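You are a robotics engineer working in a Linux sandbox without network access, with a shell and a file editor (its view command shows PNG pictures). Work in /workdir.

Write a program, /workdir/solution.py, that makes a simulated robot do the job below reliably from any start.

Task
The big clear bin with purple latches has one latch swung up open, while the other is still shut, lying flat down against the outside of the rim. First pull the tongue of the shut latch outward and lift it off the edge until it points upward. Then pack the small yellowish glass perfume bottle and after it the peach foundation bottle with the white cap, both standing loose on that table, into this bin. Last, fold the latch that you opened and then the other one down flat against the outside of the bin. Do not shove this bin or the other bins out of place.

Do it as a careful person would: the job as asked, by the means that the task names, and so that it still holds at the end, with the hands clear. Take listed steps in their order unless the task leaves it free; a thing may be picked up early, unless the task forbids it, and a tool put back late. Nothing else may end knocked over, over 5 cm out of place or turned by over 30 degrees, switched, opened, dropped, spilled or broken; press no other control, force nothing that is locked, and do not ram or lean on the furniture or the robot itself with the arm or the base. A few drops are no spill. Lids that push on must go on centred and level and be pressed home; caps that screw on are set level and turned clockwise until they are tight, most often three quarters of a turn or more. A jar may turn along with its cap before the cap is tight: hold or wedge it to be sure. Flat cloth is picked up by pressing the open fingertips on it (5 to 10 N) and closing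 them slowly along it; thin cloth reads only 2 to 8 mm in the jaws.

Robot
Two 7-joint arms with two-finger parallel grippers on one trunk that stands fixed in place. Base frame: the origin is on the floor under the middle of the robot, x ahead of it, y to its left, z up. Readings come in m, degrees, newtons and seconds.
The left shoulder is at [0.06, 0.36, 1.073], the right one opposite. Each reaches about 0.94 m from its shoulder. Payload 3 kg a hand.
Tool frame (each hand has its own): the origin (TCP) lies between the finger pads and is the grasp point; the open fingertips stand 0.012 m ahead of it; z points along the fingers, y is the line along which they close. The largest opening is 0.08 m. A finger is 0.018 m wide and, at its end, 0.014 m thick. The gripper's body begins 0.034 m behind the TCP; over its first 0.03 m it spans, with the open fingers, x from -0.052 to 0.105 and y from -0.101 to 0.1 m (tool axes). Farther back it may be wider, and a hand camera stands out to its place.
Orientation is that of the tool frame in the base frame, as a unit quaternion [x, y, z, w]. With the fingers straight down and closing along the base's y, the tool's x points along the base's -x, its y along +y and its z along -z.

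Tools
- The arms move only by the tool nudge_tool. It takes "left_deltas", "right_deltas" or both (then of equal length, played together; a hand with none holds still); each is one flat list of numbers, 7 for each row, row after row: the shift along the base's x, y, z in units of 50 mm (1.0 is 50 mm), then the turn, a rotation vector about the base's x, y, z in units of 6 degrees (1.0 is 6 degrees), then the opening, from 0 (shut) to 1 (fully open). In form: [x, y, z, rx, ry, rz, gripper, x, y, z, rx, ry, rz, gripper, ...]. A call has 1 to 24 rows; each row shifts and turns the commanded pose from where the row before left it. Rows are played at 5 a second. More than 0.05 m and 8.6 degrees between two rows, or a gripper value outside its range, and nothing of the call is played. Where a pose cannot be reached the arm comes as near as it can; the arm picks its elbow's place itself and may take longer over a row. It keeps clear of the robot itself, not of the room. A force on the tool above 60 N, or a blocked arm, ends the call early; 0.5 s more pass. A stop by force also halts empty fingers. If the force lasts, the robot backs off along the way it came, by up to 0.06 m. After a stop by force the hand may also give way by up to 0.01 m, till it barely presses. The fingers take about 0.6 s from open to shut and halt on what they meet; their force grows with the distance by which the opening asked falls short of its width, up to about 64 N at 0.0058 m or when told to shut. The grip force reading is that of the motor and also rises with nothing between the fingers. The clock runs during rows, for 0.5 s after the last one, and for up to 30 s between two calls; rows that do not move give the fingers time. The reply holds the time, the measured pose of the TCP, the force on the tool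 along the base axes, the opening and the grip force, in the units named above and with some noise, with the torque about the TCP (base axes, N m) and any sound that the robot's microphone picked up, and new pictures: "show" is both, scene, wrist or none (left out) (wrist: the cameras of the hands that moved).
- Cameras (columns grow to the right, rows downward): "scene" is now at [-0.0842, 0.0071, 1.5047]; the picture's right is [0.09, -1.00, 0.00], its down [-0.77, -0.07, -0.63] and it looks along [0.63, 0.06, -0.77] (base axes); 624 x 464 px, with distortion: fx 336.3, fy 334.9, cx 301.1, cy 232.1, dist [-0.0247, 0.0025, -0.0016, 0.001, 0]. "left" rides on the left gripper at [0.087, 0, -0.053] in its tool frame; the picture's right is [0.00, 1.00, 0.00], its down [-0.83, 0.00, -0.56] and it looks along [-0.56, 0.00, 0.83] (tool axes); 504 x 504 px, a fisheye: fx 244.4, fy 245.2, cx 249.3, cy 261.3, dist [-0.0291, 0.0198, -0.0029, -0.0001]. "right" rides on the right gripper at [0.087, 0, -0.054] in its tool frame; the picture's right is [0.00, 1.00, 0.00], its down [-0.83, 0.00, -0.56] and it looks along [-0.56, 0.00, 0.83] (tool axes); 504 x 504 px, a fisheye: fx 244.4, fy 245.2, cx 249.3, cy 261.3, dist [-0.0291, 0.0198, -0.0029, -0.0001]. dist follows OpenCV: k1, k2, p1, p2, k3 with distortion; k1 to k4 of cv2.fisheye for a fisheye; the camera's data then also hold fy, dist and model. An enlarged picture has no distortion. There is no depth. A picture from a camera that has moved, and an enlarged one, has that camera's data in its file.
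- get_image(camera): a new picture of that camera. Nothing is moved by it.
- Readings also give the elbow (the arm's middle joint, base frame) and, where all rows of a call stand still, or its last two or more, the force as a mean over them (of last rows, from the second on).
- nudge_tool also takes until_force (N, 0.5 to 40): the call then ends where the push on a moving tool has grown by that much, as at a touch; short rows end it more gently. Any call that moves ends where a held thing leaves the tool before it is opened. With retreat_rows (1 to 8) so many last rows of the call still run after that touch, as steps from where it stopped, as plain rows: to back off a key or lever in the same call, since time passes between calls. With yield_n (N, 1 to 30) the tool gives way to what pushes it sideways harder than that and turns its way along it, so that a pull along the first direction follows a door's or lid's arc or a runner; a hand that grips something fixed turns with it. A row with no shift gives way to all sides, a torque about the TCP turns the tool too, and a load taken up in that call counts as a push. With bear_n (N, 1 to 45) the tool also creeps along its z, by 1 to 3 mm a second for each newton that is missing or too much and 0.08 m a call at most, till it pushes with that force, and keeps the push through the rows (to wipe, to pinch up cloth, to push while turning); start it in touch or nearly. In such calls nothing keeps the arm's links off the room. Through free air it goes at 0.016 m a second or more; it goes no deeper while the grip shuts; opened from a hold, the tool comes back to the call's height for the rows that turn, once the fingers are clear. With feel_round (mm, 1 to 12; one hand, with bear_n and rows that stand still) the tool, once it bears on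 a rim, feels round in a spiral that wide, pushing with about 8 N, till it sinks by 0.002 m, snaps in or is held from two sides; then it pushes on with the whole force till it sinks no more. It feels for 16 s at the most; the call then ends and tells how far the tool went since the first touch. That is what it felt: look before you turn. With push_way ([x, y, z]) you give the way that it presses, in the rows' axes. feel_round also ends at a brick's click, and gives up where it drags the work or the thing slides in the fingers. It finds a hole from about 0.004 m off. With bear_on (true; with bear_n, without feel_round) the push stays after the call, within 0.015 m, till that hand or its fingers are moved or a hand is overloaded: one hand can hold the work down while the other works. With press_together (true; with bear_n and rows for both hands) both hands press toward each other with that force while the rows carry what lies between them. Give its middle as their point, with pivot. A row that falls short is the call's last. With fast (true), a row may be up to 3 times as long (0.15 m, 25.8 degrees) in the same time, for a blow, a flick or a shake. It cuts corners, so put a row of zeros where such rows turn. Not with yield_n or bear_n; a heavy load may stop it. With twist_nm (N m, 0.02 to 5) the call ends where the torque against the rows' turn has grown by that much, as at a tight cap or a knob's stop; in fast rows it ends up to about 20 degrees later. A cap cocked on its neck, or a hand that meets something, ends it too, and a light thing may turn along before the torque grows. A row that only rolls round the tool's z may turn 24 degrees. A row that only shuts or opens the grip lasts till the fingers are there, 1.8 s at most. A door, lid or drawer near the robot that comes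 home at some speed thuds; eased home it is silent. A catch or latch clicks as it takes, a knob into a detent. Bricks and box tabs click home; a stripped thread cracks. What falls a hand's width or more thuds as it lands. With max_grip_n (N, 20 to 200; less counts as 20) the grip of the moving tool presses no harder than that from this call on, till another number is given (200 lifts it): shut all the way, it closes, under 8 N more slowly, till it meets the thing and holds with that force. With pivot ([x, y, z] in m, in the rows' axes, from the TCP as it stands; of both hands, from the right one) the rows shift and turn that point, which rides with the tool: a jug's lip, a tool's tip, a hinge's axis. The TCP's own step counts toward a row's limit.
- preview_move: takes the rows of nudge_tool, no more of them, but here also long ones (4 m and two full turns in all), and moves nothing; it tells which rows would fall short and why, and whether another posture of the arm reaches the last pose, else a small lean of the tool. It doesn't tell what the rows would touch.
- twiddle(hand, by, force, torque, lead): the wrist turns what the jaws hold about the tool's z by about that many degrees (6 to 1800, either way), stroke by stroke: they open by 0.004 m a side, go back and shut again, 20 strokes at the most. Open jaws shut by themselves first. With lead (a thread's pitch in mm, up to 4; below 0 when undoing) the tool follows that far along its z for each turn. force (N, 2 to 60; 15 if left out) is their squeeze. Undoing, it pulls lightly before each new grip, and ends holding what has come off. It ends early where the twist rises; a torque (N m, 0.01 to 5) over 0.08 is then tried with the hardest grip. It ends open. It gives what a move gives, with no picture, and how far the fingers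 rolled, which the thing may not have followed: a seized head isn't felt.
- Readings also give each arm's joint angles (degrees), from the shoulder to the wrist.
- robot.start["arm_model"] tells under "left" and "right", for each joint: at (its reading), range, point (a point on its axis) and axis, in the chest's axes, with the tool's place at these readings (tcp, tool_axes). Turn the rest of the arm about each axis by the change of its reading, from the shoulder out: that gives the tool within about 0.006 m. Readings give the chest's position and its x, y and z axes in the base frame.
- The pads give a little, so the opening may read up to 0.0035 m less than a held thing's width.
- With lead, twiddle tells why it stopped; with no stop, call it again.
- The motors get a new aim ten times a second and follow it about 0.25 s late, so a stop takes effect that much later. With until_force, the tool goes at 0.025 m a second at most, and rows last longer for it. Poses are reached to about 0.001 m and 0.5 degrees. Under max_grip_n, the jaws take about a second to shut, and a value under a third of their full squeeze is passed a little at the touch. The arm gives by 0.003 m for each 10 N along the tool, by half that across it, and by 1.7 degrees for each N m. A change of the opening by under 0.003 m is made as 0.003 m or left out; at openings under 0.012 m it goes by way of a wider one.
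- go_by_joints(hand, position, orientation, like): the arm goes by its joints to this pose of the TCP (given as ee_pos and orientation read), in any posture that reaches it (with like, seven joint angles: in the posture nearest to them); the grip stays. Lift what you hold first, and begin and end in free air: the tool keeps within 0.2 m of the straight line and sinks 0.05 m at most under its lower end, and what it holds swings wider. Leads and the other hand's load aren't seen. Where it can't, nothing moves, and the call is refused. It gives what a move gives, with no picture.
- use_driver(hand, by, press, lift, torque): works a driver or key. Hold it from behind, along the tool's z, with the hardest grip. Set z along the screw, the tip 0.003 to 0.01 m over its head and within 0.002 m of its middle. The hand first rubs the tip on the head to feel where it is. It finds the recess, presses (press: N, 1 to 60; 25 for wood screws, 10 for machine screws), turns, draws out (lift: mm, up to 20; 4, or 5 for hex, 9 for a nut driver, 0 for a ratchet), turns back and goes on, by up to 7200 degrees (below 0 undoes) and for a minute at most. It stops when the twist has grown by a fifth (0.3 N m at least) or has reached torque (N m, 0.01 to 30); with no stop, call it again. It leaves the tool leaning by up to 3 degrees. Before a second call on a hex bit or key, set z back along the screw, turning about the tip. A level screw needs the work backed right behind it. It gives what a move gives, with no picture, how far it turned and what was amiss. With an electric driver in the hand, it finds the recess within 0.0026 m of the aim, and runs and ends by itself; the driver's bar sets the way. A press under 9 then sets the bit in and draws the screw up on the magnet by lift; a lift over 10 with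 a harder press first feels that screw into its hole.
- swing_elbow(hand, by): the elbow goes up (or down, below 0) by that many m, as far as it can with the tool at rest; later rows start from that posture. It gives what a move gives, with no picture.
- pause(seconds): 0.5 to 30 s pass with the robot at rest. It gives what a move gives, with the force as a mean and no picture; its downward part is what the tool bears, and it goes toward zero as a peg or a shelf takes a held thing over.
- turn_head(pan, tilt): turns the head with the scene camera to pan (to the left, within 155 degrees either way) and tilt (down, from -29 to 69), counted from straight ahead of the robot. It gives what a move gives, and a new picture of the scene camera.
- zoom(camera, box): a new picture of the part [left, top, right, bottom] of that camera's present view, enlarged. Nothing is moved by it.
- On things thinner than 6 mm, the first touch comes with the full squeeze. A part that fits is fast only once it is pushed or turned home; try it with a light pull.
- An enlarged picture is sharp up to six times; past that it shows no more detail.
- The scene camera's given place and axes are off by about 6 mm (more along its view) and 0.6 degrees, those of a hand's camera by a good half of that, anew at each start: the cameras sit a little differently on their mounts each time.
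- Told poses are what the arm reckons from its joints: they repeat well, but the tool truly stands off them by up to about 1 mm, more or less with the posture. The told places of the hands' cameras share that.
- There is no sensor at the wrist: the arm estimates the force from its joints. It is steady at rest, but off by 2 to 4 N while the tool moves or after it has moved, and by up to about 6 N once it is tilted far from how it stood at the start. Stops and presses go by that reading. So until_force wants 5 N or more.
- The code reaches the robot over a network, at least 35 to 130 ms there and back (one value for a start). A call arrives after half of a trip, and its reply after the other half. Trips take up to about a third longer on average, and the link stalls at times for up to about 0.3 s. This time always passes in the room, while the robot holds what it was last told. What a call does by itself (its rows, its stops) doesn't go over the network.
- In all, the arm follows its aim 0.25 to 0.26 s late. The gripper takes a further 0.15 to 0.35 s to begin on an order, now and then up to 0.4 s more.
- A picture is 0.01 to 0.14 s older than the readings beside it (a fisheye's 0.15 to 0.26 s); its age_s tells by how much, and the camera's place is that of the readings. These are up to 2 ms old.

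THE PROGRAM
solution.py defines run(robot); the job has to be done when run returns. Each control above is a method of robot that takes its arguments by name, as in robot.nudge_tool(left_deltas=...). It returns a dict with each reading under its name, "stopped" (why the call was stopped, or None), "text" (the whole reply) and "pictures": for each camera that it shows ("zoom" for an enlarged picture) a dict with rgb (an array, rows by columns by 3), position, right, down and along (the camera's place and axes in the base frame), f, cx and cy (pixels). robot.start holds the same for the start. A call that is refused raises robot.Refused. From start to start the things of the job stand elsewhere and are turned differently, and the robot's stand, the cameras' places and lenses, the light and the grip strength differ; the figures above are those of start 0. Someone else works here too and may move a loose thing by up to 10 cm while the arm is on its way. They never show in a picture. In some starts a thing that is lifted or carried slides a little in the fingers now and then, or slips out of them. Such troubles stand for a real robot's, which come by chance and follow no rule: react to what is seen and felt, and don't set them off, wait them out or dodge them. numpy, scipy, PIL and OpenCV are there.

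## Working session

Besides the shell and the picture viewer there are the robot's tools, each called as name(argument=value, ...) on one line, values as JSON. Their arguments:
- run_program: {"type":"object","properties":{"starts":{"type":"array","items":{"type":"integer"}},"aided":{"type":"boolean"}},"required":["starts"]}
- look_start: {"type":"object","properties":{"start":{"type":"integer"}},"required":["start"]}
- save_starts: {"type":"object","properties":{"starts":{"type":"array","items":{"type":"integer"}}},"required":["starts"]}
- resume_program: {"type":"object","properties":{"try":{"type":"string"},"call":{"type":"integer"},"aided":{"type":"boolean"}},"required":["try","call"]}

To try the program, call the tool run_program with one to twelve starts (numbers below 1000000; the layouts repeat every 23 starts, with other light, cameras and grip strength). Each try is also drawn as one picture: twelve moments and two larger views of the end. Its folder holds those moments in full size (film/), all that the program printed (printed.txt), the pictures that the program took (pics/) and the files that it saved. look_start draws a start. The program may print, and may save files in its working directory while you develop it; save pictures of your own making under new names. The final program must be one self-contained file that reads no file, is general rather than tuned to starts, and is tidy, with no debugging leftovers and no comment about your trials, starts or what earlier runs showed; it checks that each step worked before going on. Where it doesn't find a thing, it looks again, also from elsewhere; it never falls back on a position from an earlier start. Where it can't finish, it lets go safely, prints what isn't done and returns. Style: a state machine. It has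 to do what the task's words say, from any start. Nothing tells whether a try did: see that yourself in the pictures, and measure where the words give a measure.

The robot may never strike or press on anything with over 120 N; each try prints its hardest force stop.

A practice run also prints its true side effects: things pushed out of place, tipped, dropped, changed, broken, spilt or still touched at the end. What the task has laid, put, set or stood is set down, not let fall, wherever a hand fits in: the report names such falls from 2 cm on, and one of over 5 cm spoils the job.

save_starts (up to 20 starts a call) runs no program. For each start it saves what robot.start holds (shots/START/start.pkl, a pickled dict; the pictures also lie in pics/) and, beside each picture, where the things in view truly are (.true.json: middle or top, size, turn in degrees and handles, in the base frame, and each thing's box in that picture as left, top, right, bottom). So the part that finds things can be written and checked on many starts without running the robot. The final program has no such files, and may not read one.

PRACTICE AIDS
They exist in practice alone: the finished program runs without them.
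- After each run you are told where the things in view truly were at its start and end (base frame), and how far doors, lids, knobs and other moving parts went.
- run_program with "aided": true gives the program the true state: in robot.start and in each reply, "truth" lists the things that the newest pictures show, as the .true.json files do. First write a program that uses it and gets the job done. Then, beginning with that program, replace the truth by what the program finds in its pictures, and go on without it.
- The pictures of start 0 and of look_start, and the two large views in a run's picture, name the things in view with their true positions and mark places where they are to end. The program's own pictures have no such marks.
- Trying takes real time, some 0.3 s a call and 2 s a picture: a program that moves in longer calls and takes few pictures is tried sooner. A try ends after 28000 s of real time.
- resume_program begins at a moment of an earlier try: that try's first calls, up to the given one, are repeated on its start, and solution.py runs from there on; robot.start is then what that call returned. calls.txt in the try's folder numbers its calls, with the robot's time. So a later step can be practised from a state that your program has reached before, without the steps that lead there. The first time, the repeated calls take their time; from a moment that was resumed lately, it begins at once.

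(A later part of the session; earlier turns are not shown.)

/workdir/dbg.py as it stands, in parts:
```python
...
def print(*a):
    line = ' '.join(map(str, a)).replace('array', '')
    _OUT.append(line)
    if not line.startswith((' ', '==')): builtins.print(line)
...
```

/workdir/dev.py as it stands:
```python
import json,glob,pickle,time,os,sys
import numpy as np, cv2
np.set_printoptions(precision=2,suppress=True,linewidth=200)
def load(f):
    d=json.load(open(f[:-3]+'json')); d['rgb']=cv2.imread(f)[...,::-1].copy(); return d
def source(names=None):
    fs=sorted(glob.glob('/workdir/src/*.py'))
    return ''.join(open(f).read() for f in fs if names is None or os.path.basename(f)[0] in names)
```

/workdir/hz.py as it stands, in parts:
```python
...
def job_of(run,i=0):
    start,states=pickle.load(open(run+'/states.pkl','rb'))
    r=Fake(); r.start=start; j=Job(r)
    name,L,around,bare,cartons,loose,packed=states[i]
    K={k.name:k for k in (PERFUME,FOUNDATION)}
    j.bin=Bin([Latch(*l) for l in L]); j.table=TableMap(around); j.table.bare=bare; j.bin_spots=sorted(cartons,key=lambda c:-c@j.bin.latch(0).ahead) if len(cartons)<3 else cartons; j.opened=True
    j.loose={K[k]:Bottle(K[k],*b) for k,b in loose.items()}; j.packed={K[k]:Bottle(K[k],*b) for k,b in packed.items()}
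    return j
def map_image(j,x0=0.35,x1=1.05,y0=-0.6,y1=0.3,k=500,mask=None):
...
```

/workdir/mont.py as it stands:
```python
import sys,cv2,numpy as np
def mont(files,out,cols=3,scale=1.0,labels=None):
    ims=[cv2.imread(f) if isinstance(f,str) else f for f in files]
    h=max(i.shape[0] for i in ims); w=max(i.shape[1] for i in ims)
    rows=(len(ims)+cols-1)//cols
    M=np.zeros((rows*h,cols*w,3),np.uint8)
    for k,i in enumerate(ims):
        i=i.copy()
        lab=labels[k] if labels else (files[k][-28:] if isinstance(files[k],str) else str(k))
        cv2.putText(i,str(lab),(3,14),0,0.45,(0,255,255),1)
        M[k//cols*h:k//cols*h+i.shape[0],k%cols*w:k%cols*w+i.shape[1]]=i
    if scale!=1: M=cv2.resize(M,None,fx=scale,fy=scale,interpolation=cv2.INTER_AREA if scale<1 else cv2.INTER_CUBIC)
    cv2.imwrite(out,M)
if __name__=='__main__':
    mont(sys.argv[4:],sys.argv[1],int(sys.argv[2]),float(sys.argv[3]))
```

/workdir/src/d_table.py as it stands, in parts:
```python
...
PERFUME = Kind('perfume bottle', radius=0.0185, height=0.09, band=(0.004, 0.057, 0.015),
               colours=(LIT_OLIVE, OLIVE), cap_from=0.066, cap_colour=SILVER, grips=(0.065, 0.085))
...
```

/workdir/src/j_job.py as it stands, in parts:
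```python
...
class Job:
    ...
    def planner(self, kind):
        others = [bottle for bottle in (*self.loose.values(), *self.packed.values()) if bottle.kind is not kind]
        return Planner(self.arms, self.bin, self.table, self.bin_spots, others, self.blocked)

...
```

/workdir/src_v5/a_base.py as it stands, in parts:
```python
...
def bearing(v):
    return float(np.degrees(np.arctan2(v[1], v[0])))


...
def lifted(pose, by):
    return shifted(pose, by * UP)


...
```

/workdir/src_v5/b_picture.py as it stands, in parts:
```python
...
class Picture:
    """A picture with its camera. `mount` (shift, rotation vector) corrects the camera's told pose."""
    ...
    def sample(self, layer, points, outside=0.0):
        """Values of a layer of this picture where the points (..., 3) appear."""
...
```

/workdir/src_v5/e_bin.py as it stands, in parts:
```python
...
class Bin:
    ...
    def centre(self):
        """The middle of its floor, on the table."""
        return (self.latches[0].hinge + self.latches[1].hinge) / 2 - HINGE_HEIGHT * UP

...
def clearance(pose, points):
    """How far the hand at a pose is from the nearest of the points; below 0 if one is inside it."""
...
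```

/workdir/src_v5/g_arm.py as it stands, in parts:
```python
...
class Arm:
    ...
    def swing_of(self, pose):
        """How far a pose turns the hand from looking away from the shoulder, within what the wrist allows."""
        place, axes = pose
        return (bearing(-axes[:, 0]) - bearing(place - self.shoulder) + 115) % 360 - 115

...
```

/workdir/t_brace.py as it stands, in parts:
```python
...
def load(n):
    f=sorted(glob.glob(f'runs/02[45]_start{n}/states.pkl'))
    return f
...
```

View /workdir/v/a.png

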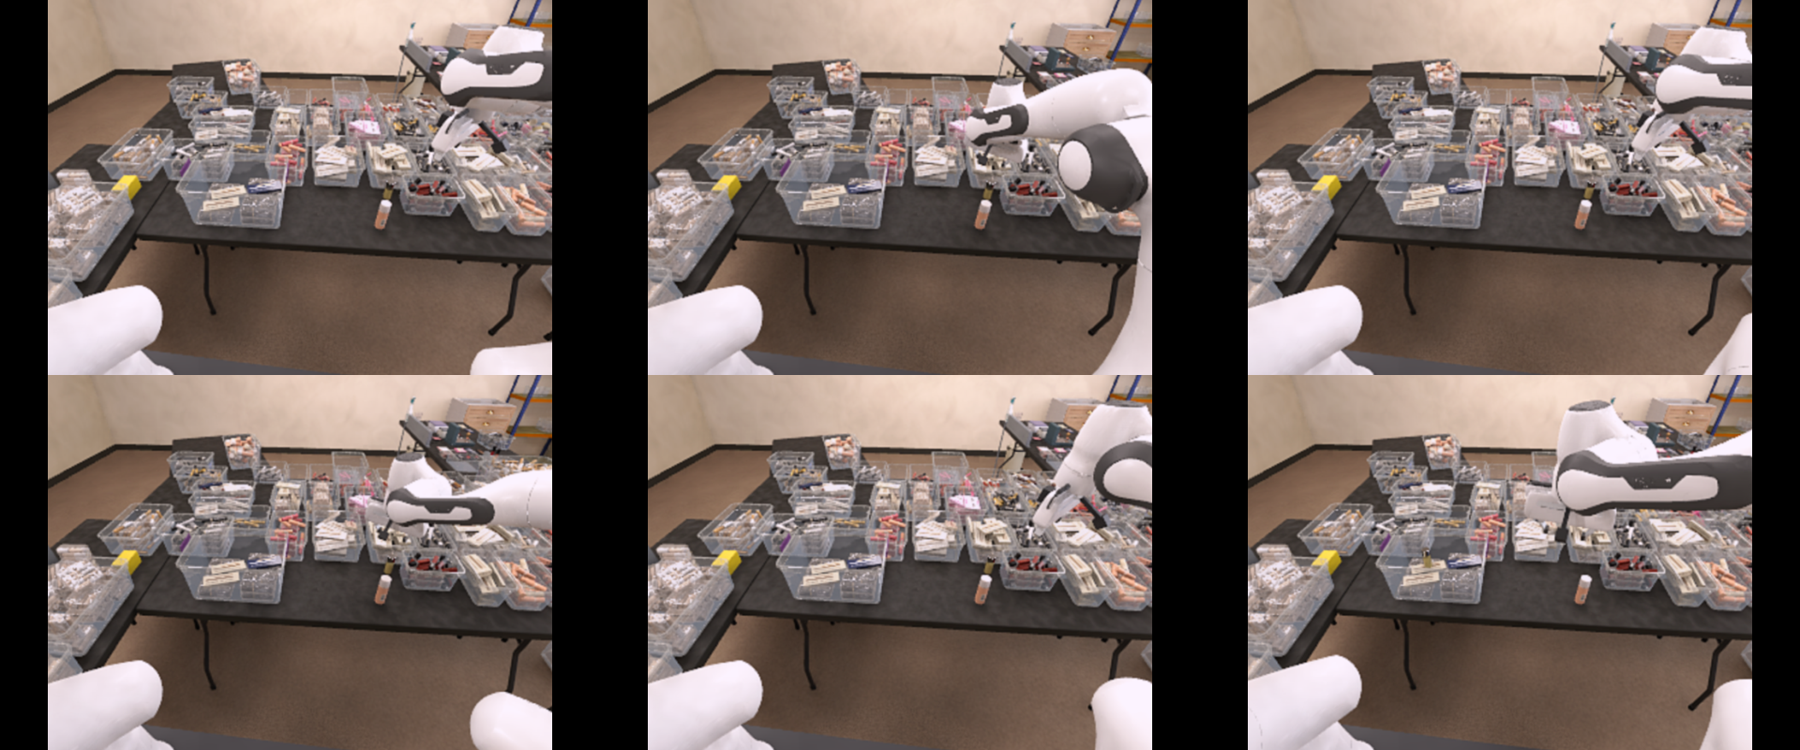

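```bash
cd /workdir && python3 -c "
from PIL import Image
import glob
ns=[146,150,155,161,194,234,267,299,330]
ims=[Image.open(f'runs/040_start6918/pics/{n}_right.png') for n in ns]
w,h=ims[0].size
m=Image.new('RGB',(w*3,h*3))
for i,im in enumerate(ims): m.paste(im,((i%3)*w,(i//3)*h))
m.save('v/a.png')"; cat dbg.py; cat t_plan.py; cat t_mc.py
```

```text
# ---- development tracing
import pickle, time as _time
np.set_printoptions(precision=3, suppress=True, linewidth=200)
_LOG = []; _STATES = []
def _trace():
    def wrap(name):
        f = getattr(Job, name)
        def g(self, *a, **k):
            print('==', name, 't=%.0f' % max(m.reply['t'] for m in self.arms))
            if name in ('pick', 'set_aside', 'stow', 'rake'):
                _STATES.append((name, [(l.hinge, l.out, l.angle) for l in self.bin.latches], self.table.around, self.table.bare.copy(), self.bin_spots,
                                {k.name: (b.base, b.axis) for k, b in self.loose.items()}, {k.name: (b.base, b.axis) for k, b in self.packed.items()}))
            return f(self, *a, **k)
        setattr(Job, name, g)
    for s in State:
        if hasattr(Job, s.name.lower()): wrap(s.name.lower())
    fb = find_bottle
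    def find_bottle_(views, kind, places, on_table=True, standing=(True, False)):
        b, sure = fb(views, kind, places, on_table, standing)
        print('   find', kind.name[:4], len(views), None if b is None else (int(b.standing), b.middle), '%.2f' % sure, [((b.middle - t['centre']) * 1000).round(0) for t in views[-1].picture.data[0]['truth'] if kind.name in t['name'] and b is not None])
        _LOG.append(('find', kind.name, [v.picture.data for v in views], places[[0, -1]], on_table, None if b is None else (b.base, b.axis), sure, views[0].known))
        return b, sure
    globals()['find_bottle'] = find_bottle_
    pi = Picture.__init__
    def pinit(self, data, mount=np.zeros(6)):
        pi(self, data, mount); self.data = ({k: v for k, v in data.items() if k != 'rgb'}, mount, cv2.imencode('.png', data['rgb'])[1])
    Picture.__init__ = pinit
    ti = TableView.__init__
    def tinit(self, picture, points):
        ti(self, picture, points); self.known = points[::3].astype(np.float32)
    TableView.__init__ = tinit
    def look_(self):
        r = self.robot.get_image(camera=self.side); data = dict(r['pictures'][self.side])
        data['truth'] = [t for t in r.get('truth', []) if 'bottle' in t['name'] or 'latch' in t['name'] or 'cream' in t['name']]
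        data['pose'] = self.pose
        return Picture(data) if self.mount is None else Picture(data, self.mount)
    Arm.look = look_
    ml = measure_latch
    def ml_(pictures, *a):
        L, m = ml(pictures, *a); print('   latch', len(pictures), L.hinge, '%.1f' % L.angle, [(((L.hinge - t['pivot']) * 1000).round(1), t['now']) for t in pictures[-1].data[0]['truth'] if 'pivot' in t and np.linalg.norm(L.hinge - t['pivot']) < 0.1]); return L, m
    globals()['measure_latch'] = ml_
    fc = find_cartons
    def fc_(*a):
        r = fc(*a); print('   cartons', r); return r
    globals()['find_cartons'] = fc_
    fo = Arm.follow
    def fo_(self, poses, **k):
        r = fo(self, poses, **k)
        if not r or 'max_grip_n' in k or k.get('until_force',99)<11 or k.get('swing')==1 or 'ound' in self.reply['text']:
            t = self.reply['text']
            print('   ', self.side, r, self.pose[0], 'to', poses[-1][0], 'lean %.0f' % np.degrees(np.arccos(np.clip(-self.pose[1][2, 2], -1, 1))), 'w %.1f' % (self.width * 1000), np.array(self.reply[self.side + '_force']), 'tq %.2f g %.0f' % (np.linalg.norm(self.reply[self.side + '_ft_torque']), self.reply[self.side + '_grip_force']), str(self.reply['stopped']).replace('the force on the tool changed by as much as was asked', 'touch')[:130], t[t.find('ound') - 1:][:50].split('\n')[0] if 'ound' in t else '')
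        return r
    Arm.follow = fo_
    cf = Arm.can_follow
    def cf_(self, poses):
        r = cf(self, poses)
        if not r: print('    cannot', self.side, poses[-1][0], [round(self.spare_reach(p), 3) for p in poses])
        return r
    Arm.can_follow = cf_
_trace()
import builtins
_OUT = []
def print(*a):
    line = ' '.join(map(str, a)).replace('array', '')
    _OUT.append(line)
    if not line.startswith((' ', '==')): builtins.print(line)
def run(robot):
    try: Job(robot).run()
    finally:
        pickle.dump(({k: v if k != 'pictures' else {c: {'position': p['position']} for c, p in v.items()} for k, v in robot.start.items()}, _STATES), open('states.pkl', 'wb')); pickle.dump(_LOG, open('log.pkl', 'wb')); open('trace.txt', 'w').write('\n'.join(_OUT) + '\n')
from hz import *
import multiprocessing as mp
def describe(j,m,way):
    g=m.grip; tilt=np.degrees(np.arcsin(m.grasp[1][2,1])); P=j.planner(g.kind); r=P.room(g.arm,m.grasp)
    return '%s%s a%.0f l%d r%.0f s%.0f g%.0f/%.0f h%.0f>%s'%(g.arm.side[0].upper(),'_^_'[g.points+1] if g.points else '',g.along*1000,g.lean,tilt,g.arm.swing_of(m.grasp),r[0]*1000,r[1]*1000,1000*(way[1][0][2]-j.bin.centre[2]),'bin%d'%np.argmin([np.linalg.norm(m.result.base-s) for s in j.bin_spots]) if j.bin.covers(m.result.middle) else '%.0f'%(1000*((m.result.middle-j.bin.latch(0).hinge)@j.bin.latch(0).out)))
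def play(j):
    out=[]
    for _ in range(9):
        if not j.to_pack(): return True,out
        k=j.to_pack()[0]; m=j.choose_move(j.loose[k],True)
        if m is None and k is PERFUME and np.linalg.norm(j.loose[k].middle-j.loose[FOUNDATION].middle)<0.15: k=FOUNDATION; m=j.choose_move(j.loose[k],False); out.append('OTHER')
        if m is None: return False,out+['FAIL '+k.name]
        out.append(describe(j,m,j.planner(k).carry(m.grip,m.grasp,m.target)))
        if j.bin.covers(m.result.middle): j.packed[k]=m.result; del j.loose[k]
        else: j.loose[k]=m.result
    return False,out
Job.use=lambda self,arm:arm
def one(s):
    j=job_of(run_of(s),1 if s<35 and s!=28 else 0); t=time.time(); ok,out=play(j); return '%d %.1fs '%(s-23,time.time()-t)+' | '.join(out)
if __name__=='__main__':
    with mp.Pool(2) as P: print('\n'.join(P.map(one,range(23,46))))
from t_plan import *
def swing_ok(self,poses):
    return self.reaches(*poses) and all(-112<self.swing_of(p)<215 for p in poses)
Arm.can_follow=swing_ok
def play2(j,k):
    out=[]
    for _ in range(9):
        b=j.loose[k]; m=j.choose_move(b,True)
        if m is None and not b.standing:
            S=j.planner(k).strokes(b)
            if not S: return False,out+['FAIL']
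            s=S[0]; al=(s.start[0]-b.middle)@b.axis; be=-(s.start[0]-b.middle)@s.back
            out.append('RAKE%s b%.0f a%.0f g%.0f'%(s.arm.side[0],be*1000,al*1000,1000*j.planner(k).room(s.arm,s.entry)[1]))
            d=0.06 if be>0.01 else 0.015
            if abs(al)<0.01: j.loose[k]=Bottle(k,b.base+d*s.back,b.axis)
            else:
                ax=unit(b.axis+np.sign(al)*s.back*d/0.07); j.loose[k]=Bottle(k,b.middle+0.4*d*s.back-ax*k.height/2,ax)
            continue
        if m is None: return False,out+['FAIL']
        out.append(describe(j,m,[m.grasp,m.grasp]))
        if j.bin.covers(m.result.middle): return True,out
        j.loose[k]=m.result
    return False,out+['LOOP']
def one(i):
    rng=np.random.default_rng(i); s=23+i%23
    j=job_of(run_of(s),1 if s<35 and s!=28 else 0); k=(PERFUME,FOUNDATION)[i//23%2]; j.loose={}
    P=j.planner(k); L=j.bin.latch(0)
    while True:
        mid=L.at(rng.uniform(0,float(sys.argv[2])),-HINGE_HEIGHT)+rng.uniform(-0.16,0.2)*L.ahead; ax=heading(rng.uniform(0,360))
        if sys.argv[1]=='stand':
            b=Bottle(k,mid,UP); pts=mid[None]
        else:
            b=Bottle(k,mid+k.radius*UP-ax*k.height/2,ax); pts=np.array([b.base,b.base+ax*k.height])
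        near=j.bin.gap(pts)<0.05
        if (j.bin.gap(pts)>(0.02 if b.standing else -0.005)).all() and (j.table.at(j.table.room(),pts+0.04*near[:,None]*L.out)>(0.035 if b.standing else 0.01)).all(): break
    j.loose[k]=b; t=time.time(); ok,out=play2(j,k)
    return ok,len(out),'%d L%d %s out %.0f ahead %.0f ang %.0f xy %s %.0fs '%(i,s-23,k.name[:4],1000*(mid-L.hinge)@L.out,1000*(mid-L.hinge)@L.ahead,bearing(ax)-bearing(L.ahead),np.round(mid[:2],2),time.time()-t)+' | '.join(out),time.time()-t
if __name__=='__main__':
    with mp.Pool(2) as P: R=P.map(one,range(int(sys.argv[3])),1)
    print(sum(r[0] for r in R),len(R),Counter(r[1] for r in R),'rakes',sum('RAKE' in r[2] for r in R),'max time %.0f'%max(r[3] for r in R)); print('\n'.join(r[2][:230] for r in R if not r[0]))
    open('/tmp/mc.txt','w').write('\n'.join(r[2] for r in R))
```

View /workdir/v/a.png

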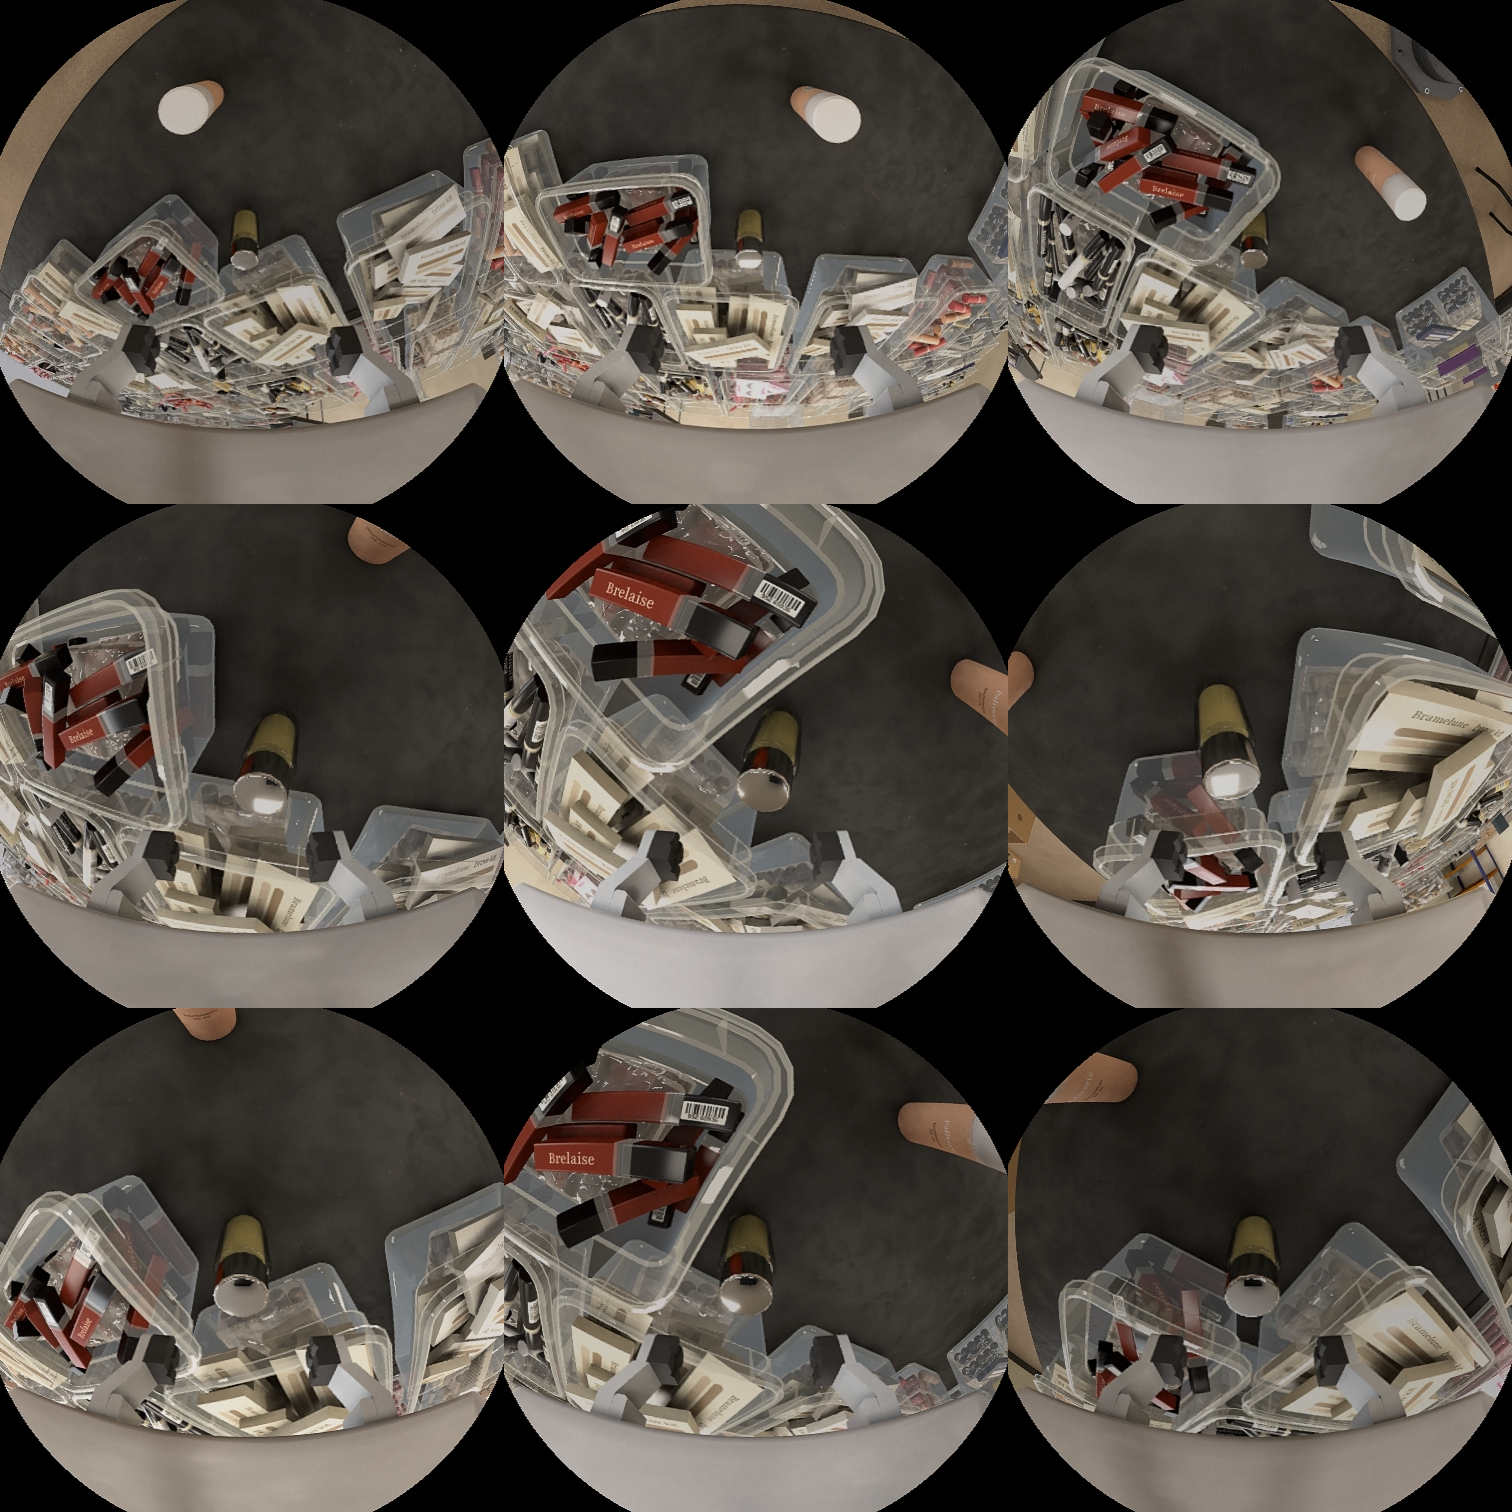

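```bash
cd /workdir && cat hz.py; for d in runs/*_start18 runs/*_start41 runs/*_start2318 runs/*_start4618; do [ -f $d/trace.txt ] && echo $d && grep -c "did not get through" $d/trace.txt; done; grep -l "PICK: the .* hand did not get" runs/0[23]*_start*/trace.txt runs/040*/trace.txt | while read f; do echo $f $(grep -c "PICK: the .* hand did not get" $f); done
```

```text
from dev import *
from mont import mont
exec(source())
class Fake:
    Refused=type('Refused',(Exception,),{})
    def preview_move(self,**k): return {'text':''}
def run_of(s): return f'runs/024_start{s}' if s<35 else f'runs/025_start{s}'
def job_of(run,i=0):
    start,states=pickle.load(open(run+'/states.pkl','rb'))
    r=Fake(); r.start=start; j=Job(r)
    name,L,around,bare,cartons,loose,packed=states[i]
    K={k.name:k for k in (PERFUME,FOUNDATION)}
    j.bin=Bin([Latch(*l) for l in L]); j.table=TableMap(around); j.table.bare=bare; j.bin_spots=sorted(cartons,key=lambda c:-c@j.bin.latch(0).ahead) if len(cartons)<3 else cartons; j.opened=True
    j.loose={K[k]:Bottle(K[k],*b) for k,b in loose.items()}; j.packed={K[k]:Bottle(K[k],*b) for k,b in packed.items()}
    return j
def map_image(j,x0=0.35,x1=1.05,y0=-0.6,y1=0.3,k=500,mask=None):
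    xs=np.arange(x1,x0,-1/k); ys=np.arange(y1,y0,-1/k)
    c=j.table.cells[0,0]; I=np.clip(np.round((xs-c[0])/j.table.CELL).astype(int),0,len(j.table.bare)-1); J=np.clip(np.round((ys-c[1])/j.table.CELL).astype(int),0,len(j.table.bare)-1)
    col=np.zeros(j.table.bare.shape+(3,),np.uint8); col[:]=(0,160,160); col[j.table.bare>0]=(70,70,70); col[(j.table.clutter() if mask is None else mask)>0]=(60,60,200)
    im=np.ascontiguousarray(col[I][:,J])
    px=lambda p:(int((y1-p[1])*k),int((x1-p[0])*k))
    for b in list(j.loose.values())+list(j.packed.values()): cv2.line(im,px(b.base),px(b.base+b.axis*b.kind.height),(0,255,0) if b.kind is PERFUME else (200,200,255),int(0.036*k))
    cv2.polylines(im,[np.array([px(j.bin.centre+j.bin.axes[:,:2]@(BIN_HALF*s)) for s in [(1,1),(1,-1),(-1,-1),(-1,1)]])],True,(255,255,0),1)
    return im,px
if __name__=='__main__':
    S=list(map(int,sys.argv[1:]))
    mont([map_image(job_of(run_of(s),1))[0] for s in S],'v/a.png',3,1.0,S)
runs/025_start41
1
runs/026_start41
0
runs/028_start41
0
runs/024_start28/trace.txt 8
runs/040_start6918/trace.txt 8
```

```bash
cd /workdir && export OMP_NUM_THREADS=1 && cat > t_blk.py <<'E'
from hz import *
run='runs/040_start6918'
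L=pickle.load(open(run+'/log.pkl','rb'))
poses=[l[2][0][0]['pose'] for l in L if len(l[2])==1]
act=[.857,0,.857,.866,.865,.840,.842,.843]
j=job_of(run,9); P=j.planner(PERFUME); arm=j.arms[1]
print(j.bin.centre, j.loose[PERFUME].base)
def need(pose,pts):
    for h in np.arange(-0.02,0.08,0.002):
        if clearance(lifted(pose,h),pts)>0: return h
for p,a in zip(poses,act):
    g=lifted(p,-0.05)
    print('bearing %.0f swing %.0f'%(bearing(-g[1][:,0]),arm.swing_of(g)),'z',g[1][:,2].round(2),'tilt y %.0f'%np.degrees(np.arcsin(g[1][2,1])),'clear %.1f'%(1000*clearance(g,P.guessed)),'need %.0f'%(1000*need(g,P.guessed)),'actual %.0f'%(1000*(a-0.831)))
im,px=map_image(j,0.65,1.0,-0.5,-0.1,2000)
for q in P.guessed[P.guessed[:,2]>j.bin.centre[2]+0.12]: cv2.circle(im,px(q),3,(255,255,255),-1)
cv2.imwrite('v/a.png',im)
E
python3 t_blk.py; python3 - <<'E'
import json,glob
f=sorted(glob.glob('/workdir/shots/18/pics/*scene*.true.json'))
print(f)
for t in json.load(open(f[0])):
    print({k:v for k,v in t.items() if k!='box'} if isinstance(t,dict) else t)
E
```

```text
[0.72 0.29 0.75] [ 0.84 -0.3   0.75]
bearing 5 swing 0 z [ 0.02 -0.21 -0.98] tilt y -12 clear -6.0 need 50 actual 26
bearing 50 swing 45 z [ 0.16 -0.13 -0.98] tilt y -12 clear -6.2 need 50 actual -831
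bearing -88 swing -92 z [ 0.22 -0.19 -0.96] tilt y 12 clear -4.9 need 50 actual 26
bearing -26 swing -30 z [ 0.01 -0.   -1.  ] tilt y 0 clear -11.1 need 58 actual 35
bearing 34 swing 30 z [ 0. -0. -1.] tilt y -0 clear -10.2 need 58 actual 34
bearing -56 swing -60 z [-0. -0. -1.] tilt y -0 clear -10.9 need 58 actual 9
bearing 64 swing 60 z [ 0. -0. -1.] tilt y -0 clear -11.2 need 58 actual 11
bearing 94 swing 90 z [ 0.01  0.   -1.  ] tilt y -0 clear -11.2 need 58 actual 12
['/workdir/shots/18/pics/000_scene.true.json']
time_s
things
```

View /workdir/v/a.png

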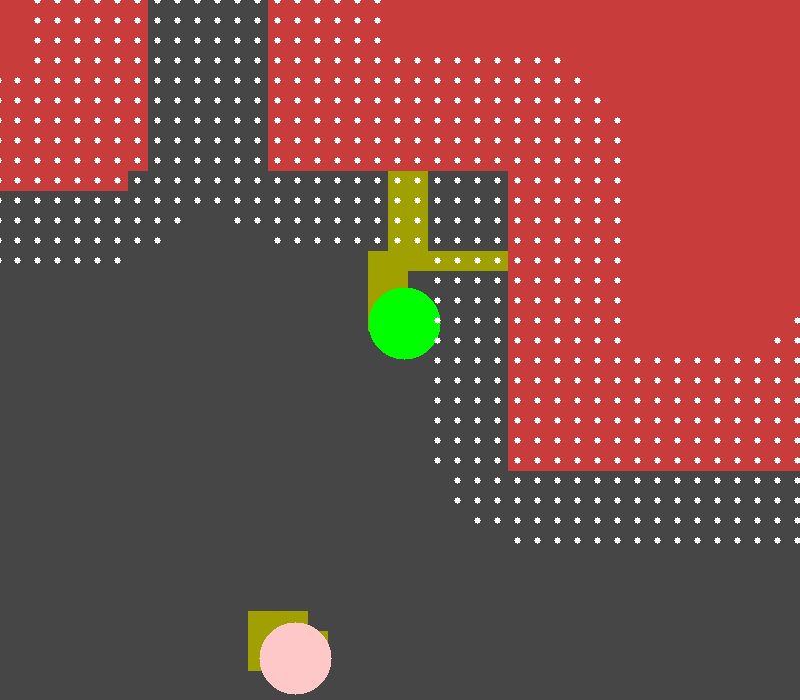

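```bash
cd /workdir && python3 - <<'E'
import json,glob
f=sorted(glob.glob('/workdir/shots/18/pics/*scene*.true.json'))
for t in json.load(open(f[0]))['things']:
    c=t.get('centre') or t.get('top') or t.get('middle')
    if c and c[0]<1.2 and -0.8<c[1]<0.3: print({k:v for k,v in t.items() if k!='box'})
E
grep -n "bin\b" runs/040_start6918/printed.txt | head; grep -B3 "PICK: the" runs/025_start41/trace.txt | cut -c1-150;  grep -B1 "PICK: the" runs/024_start28/trace.txt | cut -c1-150
```

```text
{'name': 'purple bin latch', 'centre': [0.722, 0.104, 0.914], 'handles': [[0.722, 0.104, 0.903]], 'moves': 'turns', 'axis': [-1.0, -0.03, 0.0], 'pivot': [0.722, 0.104, 0.923], 'now': 0.0, 'shut_open': [0.0, 180.0]}
{'name': 'slim perfume bottle', 'centre': [0.836, -0.3, 0.791], 'size': [0.037, 0.037, 0.09], 'yaw': -16.0, 'tilt': 0, 'foot_top_z': [0.746, 0.836]}
{'name': 'brow kit bin', 'centre': [0.718, 0.292, 0.836], 'size': [0.257, 0.37, 0.18], 'yaw': 1.0, 'tilt': 0, 'foot_top_z': [0.746, 0.926]}
{'name': 'peach foundation bottle', 'centre': [0.671, -0.248, 0.805], 'size': [0.035, 0.035, 0.118], 'yaw': 68.0, 'tilt': 0, 'foot_top_z': [0.746, 0.864]}
    right False [ 0.796 -0.26   0.832] to [ 0.795 -0.26   0.821] lean 1 w 80.0 [-0.9  0.2  0.2] tq 0.15 g 0 stopped in row 6 (right hand): touch; the 
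PICK: the right hand did not get through: stopped in row 6 (right hand): the force on the tool changed by as much as was asked; the commanded pose now
--
    right False [ 0.795 -0.26   0.832] to [ 0.795 -0.261  0.821] lean 1 w 79.9 [-1.4  0.1  1.2] tq 0.22 g 0 stopped in row 5 (right hand): touch; the 
PICK: the right hand did not get through: stopped in row 5 (right hand): the force on the tool changed by as much as was asked; the commanded pose now
--
    right False [ 0.796 -0.261  0.832] to [ 0.795 -0.261  0.821] lean 1 w 80.0 [-0.1  0.8  1.1] tq 0.15 g 0 stopped in row 6 (right hand): touch; the 
PICK: the right hand did not get through: stopped in row 6 (right hand): the force on the tool changed by as much as was asked; the commanded pose now
--
    right False [ 0.796 -0.26   0.832] to [ 0.795 -0.26   0.821] lean 0 w 80.0 [ 0.   0.1 -0.2] tq 0.27 g 0 stopped in row 5 (right hand): touch; the 
PICK: the right hand did not get through: stopped in row 5 (right hand): the force on the tool changed by as much as was asked; the commanded pose now
--
    right False [ 0.797 -0.26   0.832] to [ 0.795 -0.261  0.821] lean 1 w 80.0 [-1.  -0.3  0. ] tq 0.13 g 0 stopped in row 6 (right hand): touch; the 
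PICK: the right hand did not get through: stopped in row 6 (right hand): the force on the tool changed by as much as was asked; the commanded pose now
--
    right False [ 0.796 -0.26   0.833] to [ 0.795 -0.26   0.821] lean 0 w 80.0 [-0.5 -0.2  0.8] tq 0.21 g 0 stopped in row 5 (right hand): touch; the 
PICK: the right hand did not get through: stopped in row 5 (right hand): the force on the tool changed by as much as was asked; the commanded pose now
--
    right False [ 0.796 -0.26   0.833] to [ 0.795 -0.26   0.821] lean 0 w 80.0 [-1.4 -0.4 -0.1] tq 0.29 g 0 stopped in row 5 (right hand): touch; the 
PICK: the right hand did not get through: stopped in row 5 (right hand): the force on the tool changed by as much as was asked; the commanded pose now
--
    right False [ 0.796 -0.258  0.828] to [ 0.794 -0.26   0.821] lean 1 w 79.9 [-1.2  1.1  1.6] tq 0.33 g 0 stopped in row 6 (right hand): touch; the 
PICK: the right hand did not get through: stopped in row 6 (right hand): the force on the tool changed by as much as was asked; the commanded pose now
```

```bash
cd /workdir && export OMP_NUM_THREADS=1 && cat > t_rim.py <<'E'
from hz import *
run='runs/040_start6918'
L=pickle.load(open(run+'/log.pkl','rb'))
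V=[l[2][0] for l in L if len(l[2])==1][:6]
ims=[]
for d,m,png in V:
    p=Picture(dict(d,rgb=cv2.imdecode(png,1)),m)
    k=2000
    xs=np.arange(0.98,0.72,-1/k); ys=np.arange(-0.17,-0.43,-1/k)
    pts=np.stack(np.broadcast_arrays(xs[:,None],ys,0.746+float(sys.argv[1])),-1)
    im=np.stack([p.sample(p.rgb[...,i].astype(np.float32),pts) for i in (2,1,0)],-1)
    im=np.ascontiguousarray(np.clip(im*(255 if im.max()<2 else 1),0,255).astype(np.uint8))
    for y in np.arange(-0.18,-0.43,-0.02):
        for x in np.arange(0.74,0.98,0.02): cv2.circle(im,(int((-0.17-y)*k),int((0.98-x)*k)),1,(0,255,255),-1)
    cv2.circle(im,(int((-0.17+0.303)*k),int((0.98-0.838)*k)),33,(0,255,0),1)
    ims.append(im)
mont(ims,'v/a.png',3,1.0,list(range(6)))
E
python3 t_rim.py 0.125
```

```text
(no output)
```

View /workdir/v/a.png

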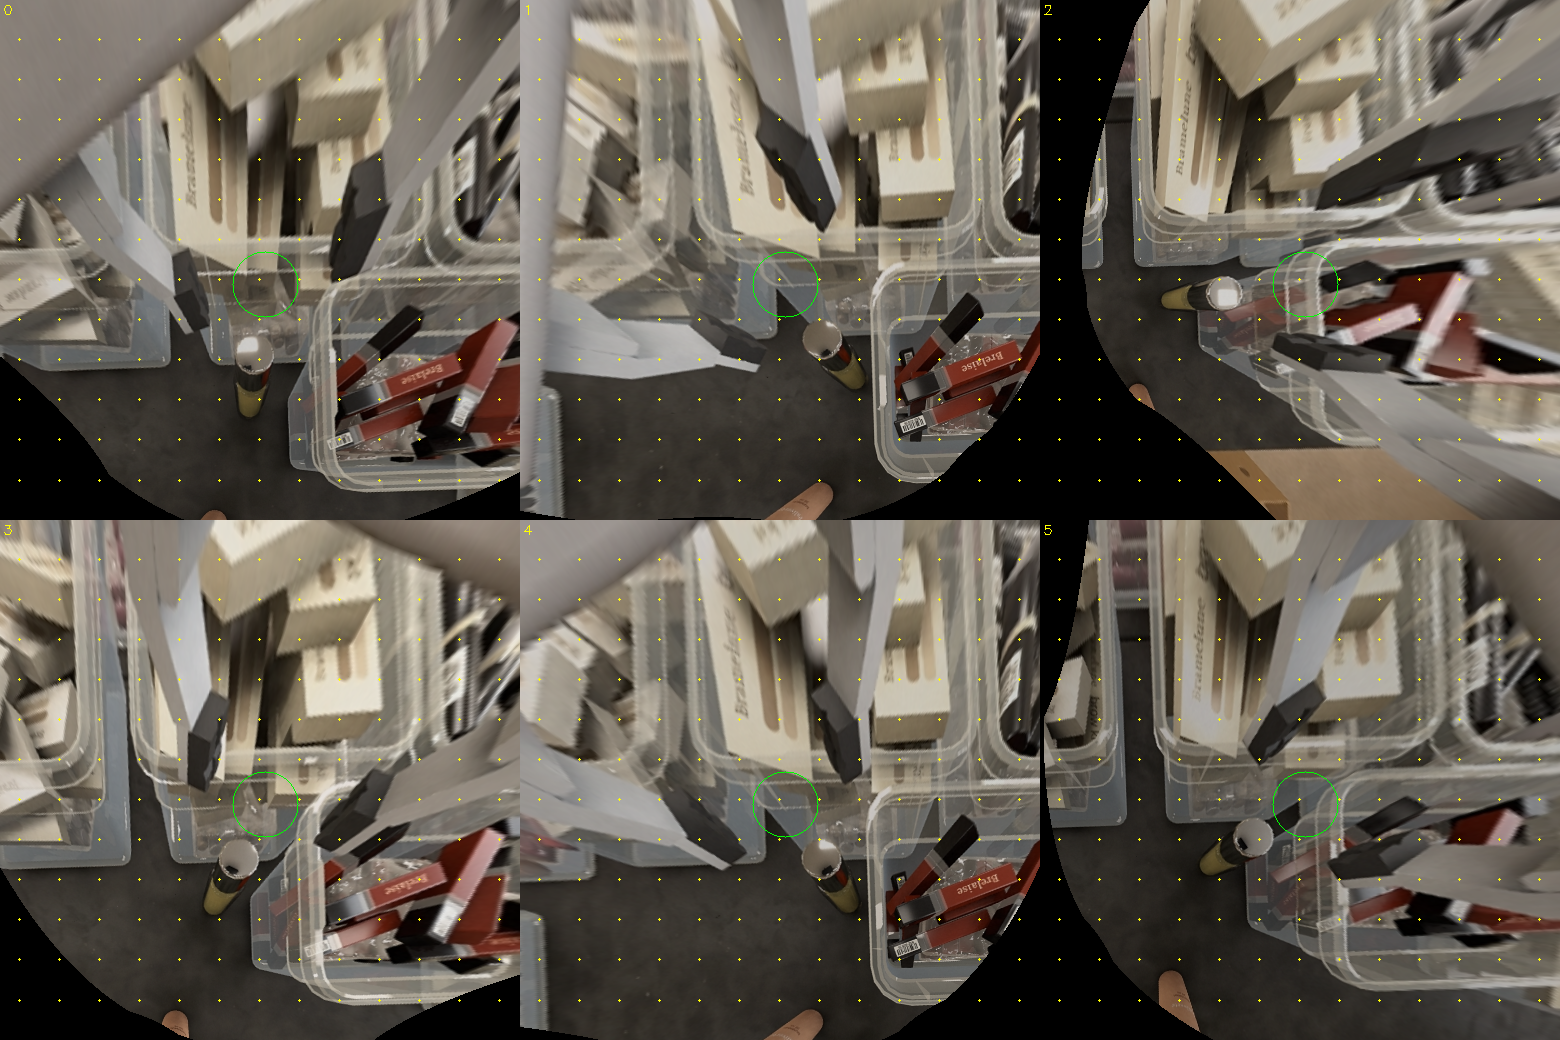

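```bash
cd /workdir && export OMP_NUM_THREADS=1 && python3 t_rim.py 0.103
```

```text
(no output)
```

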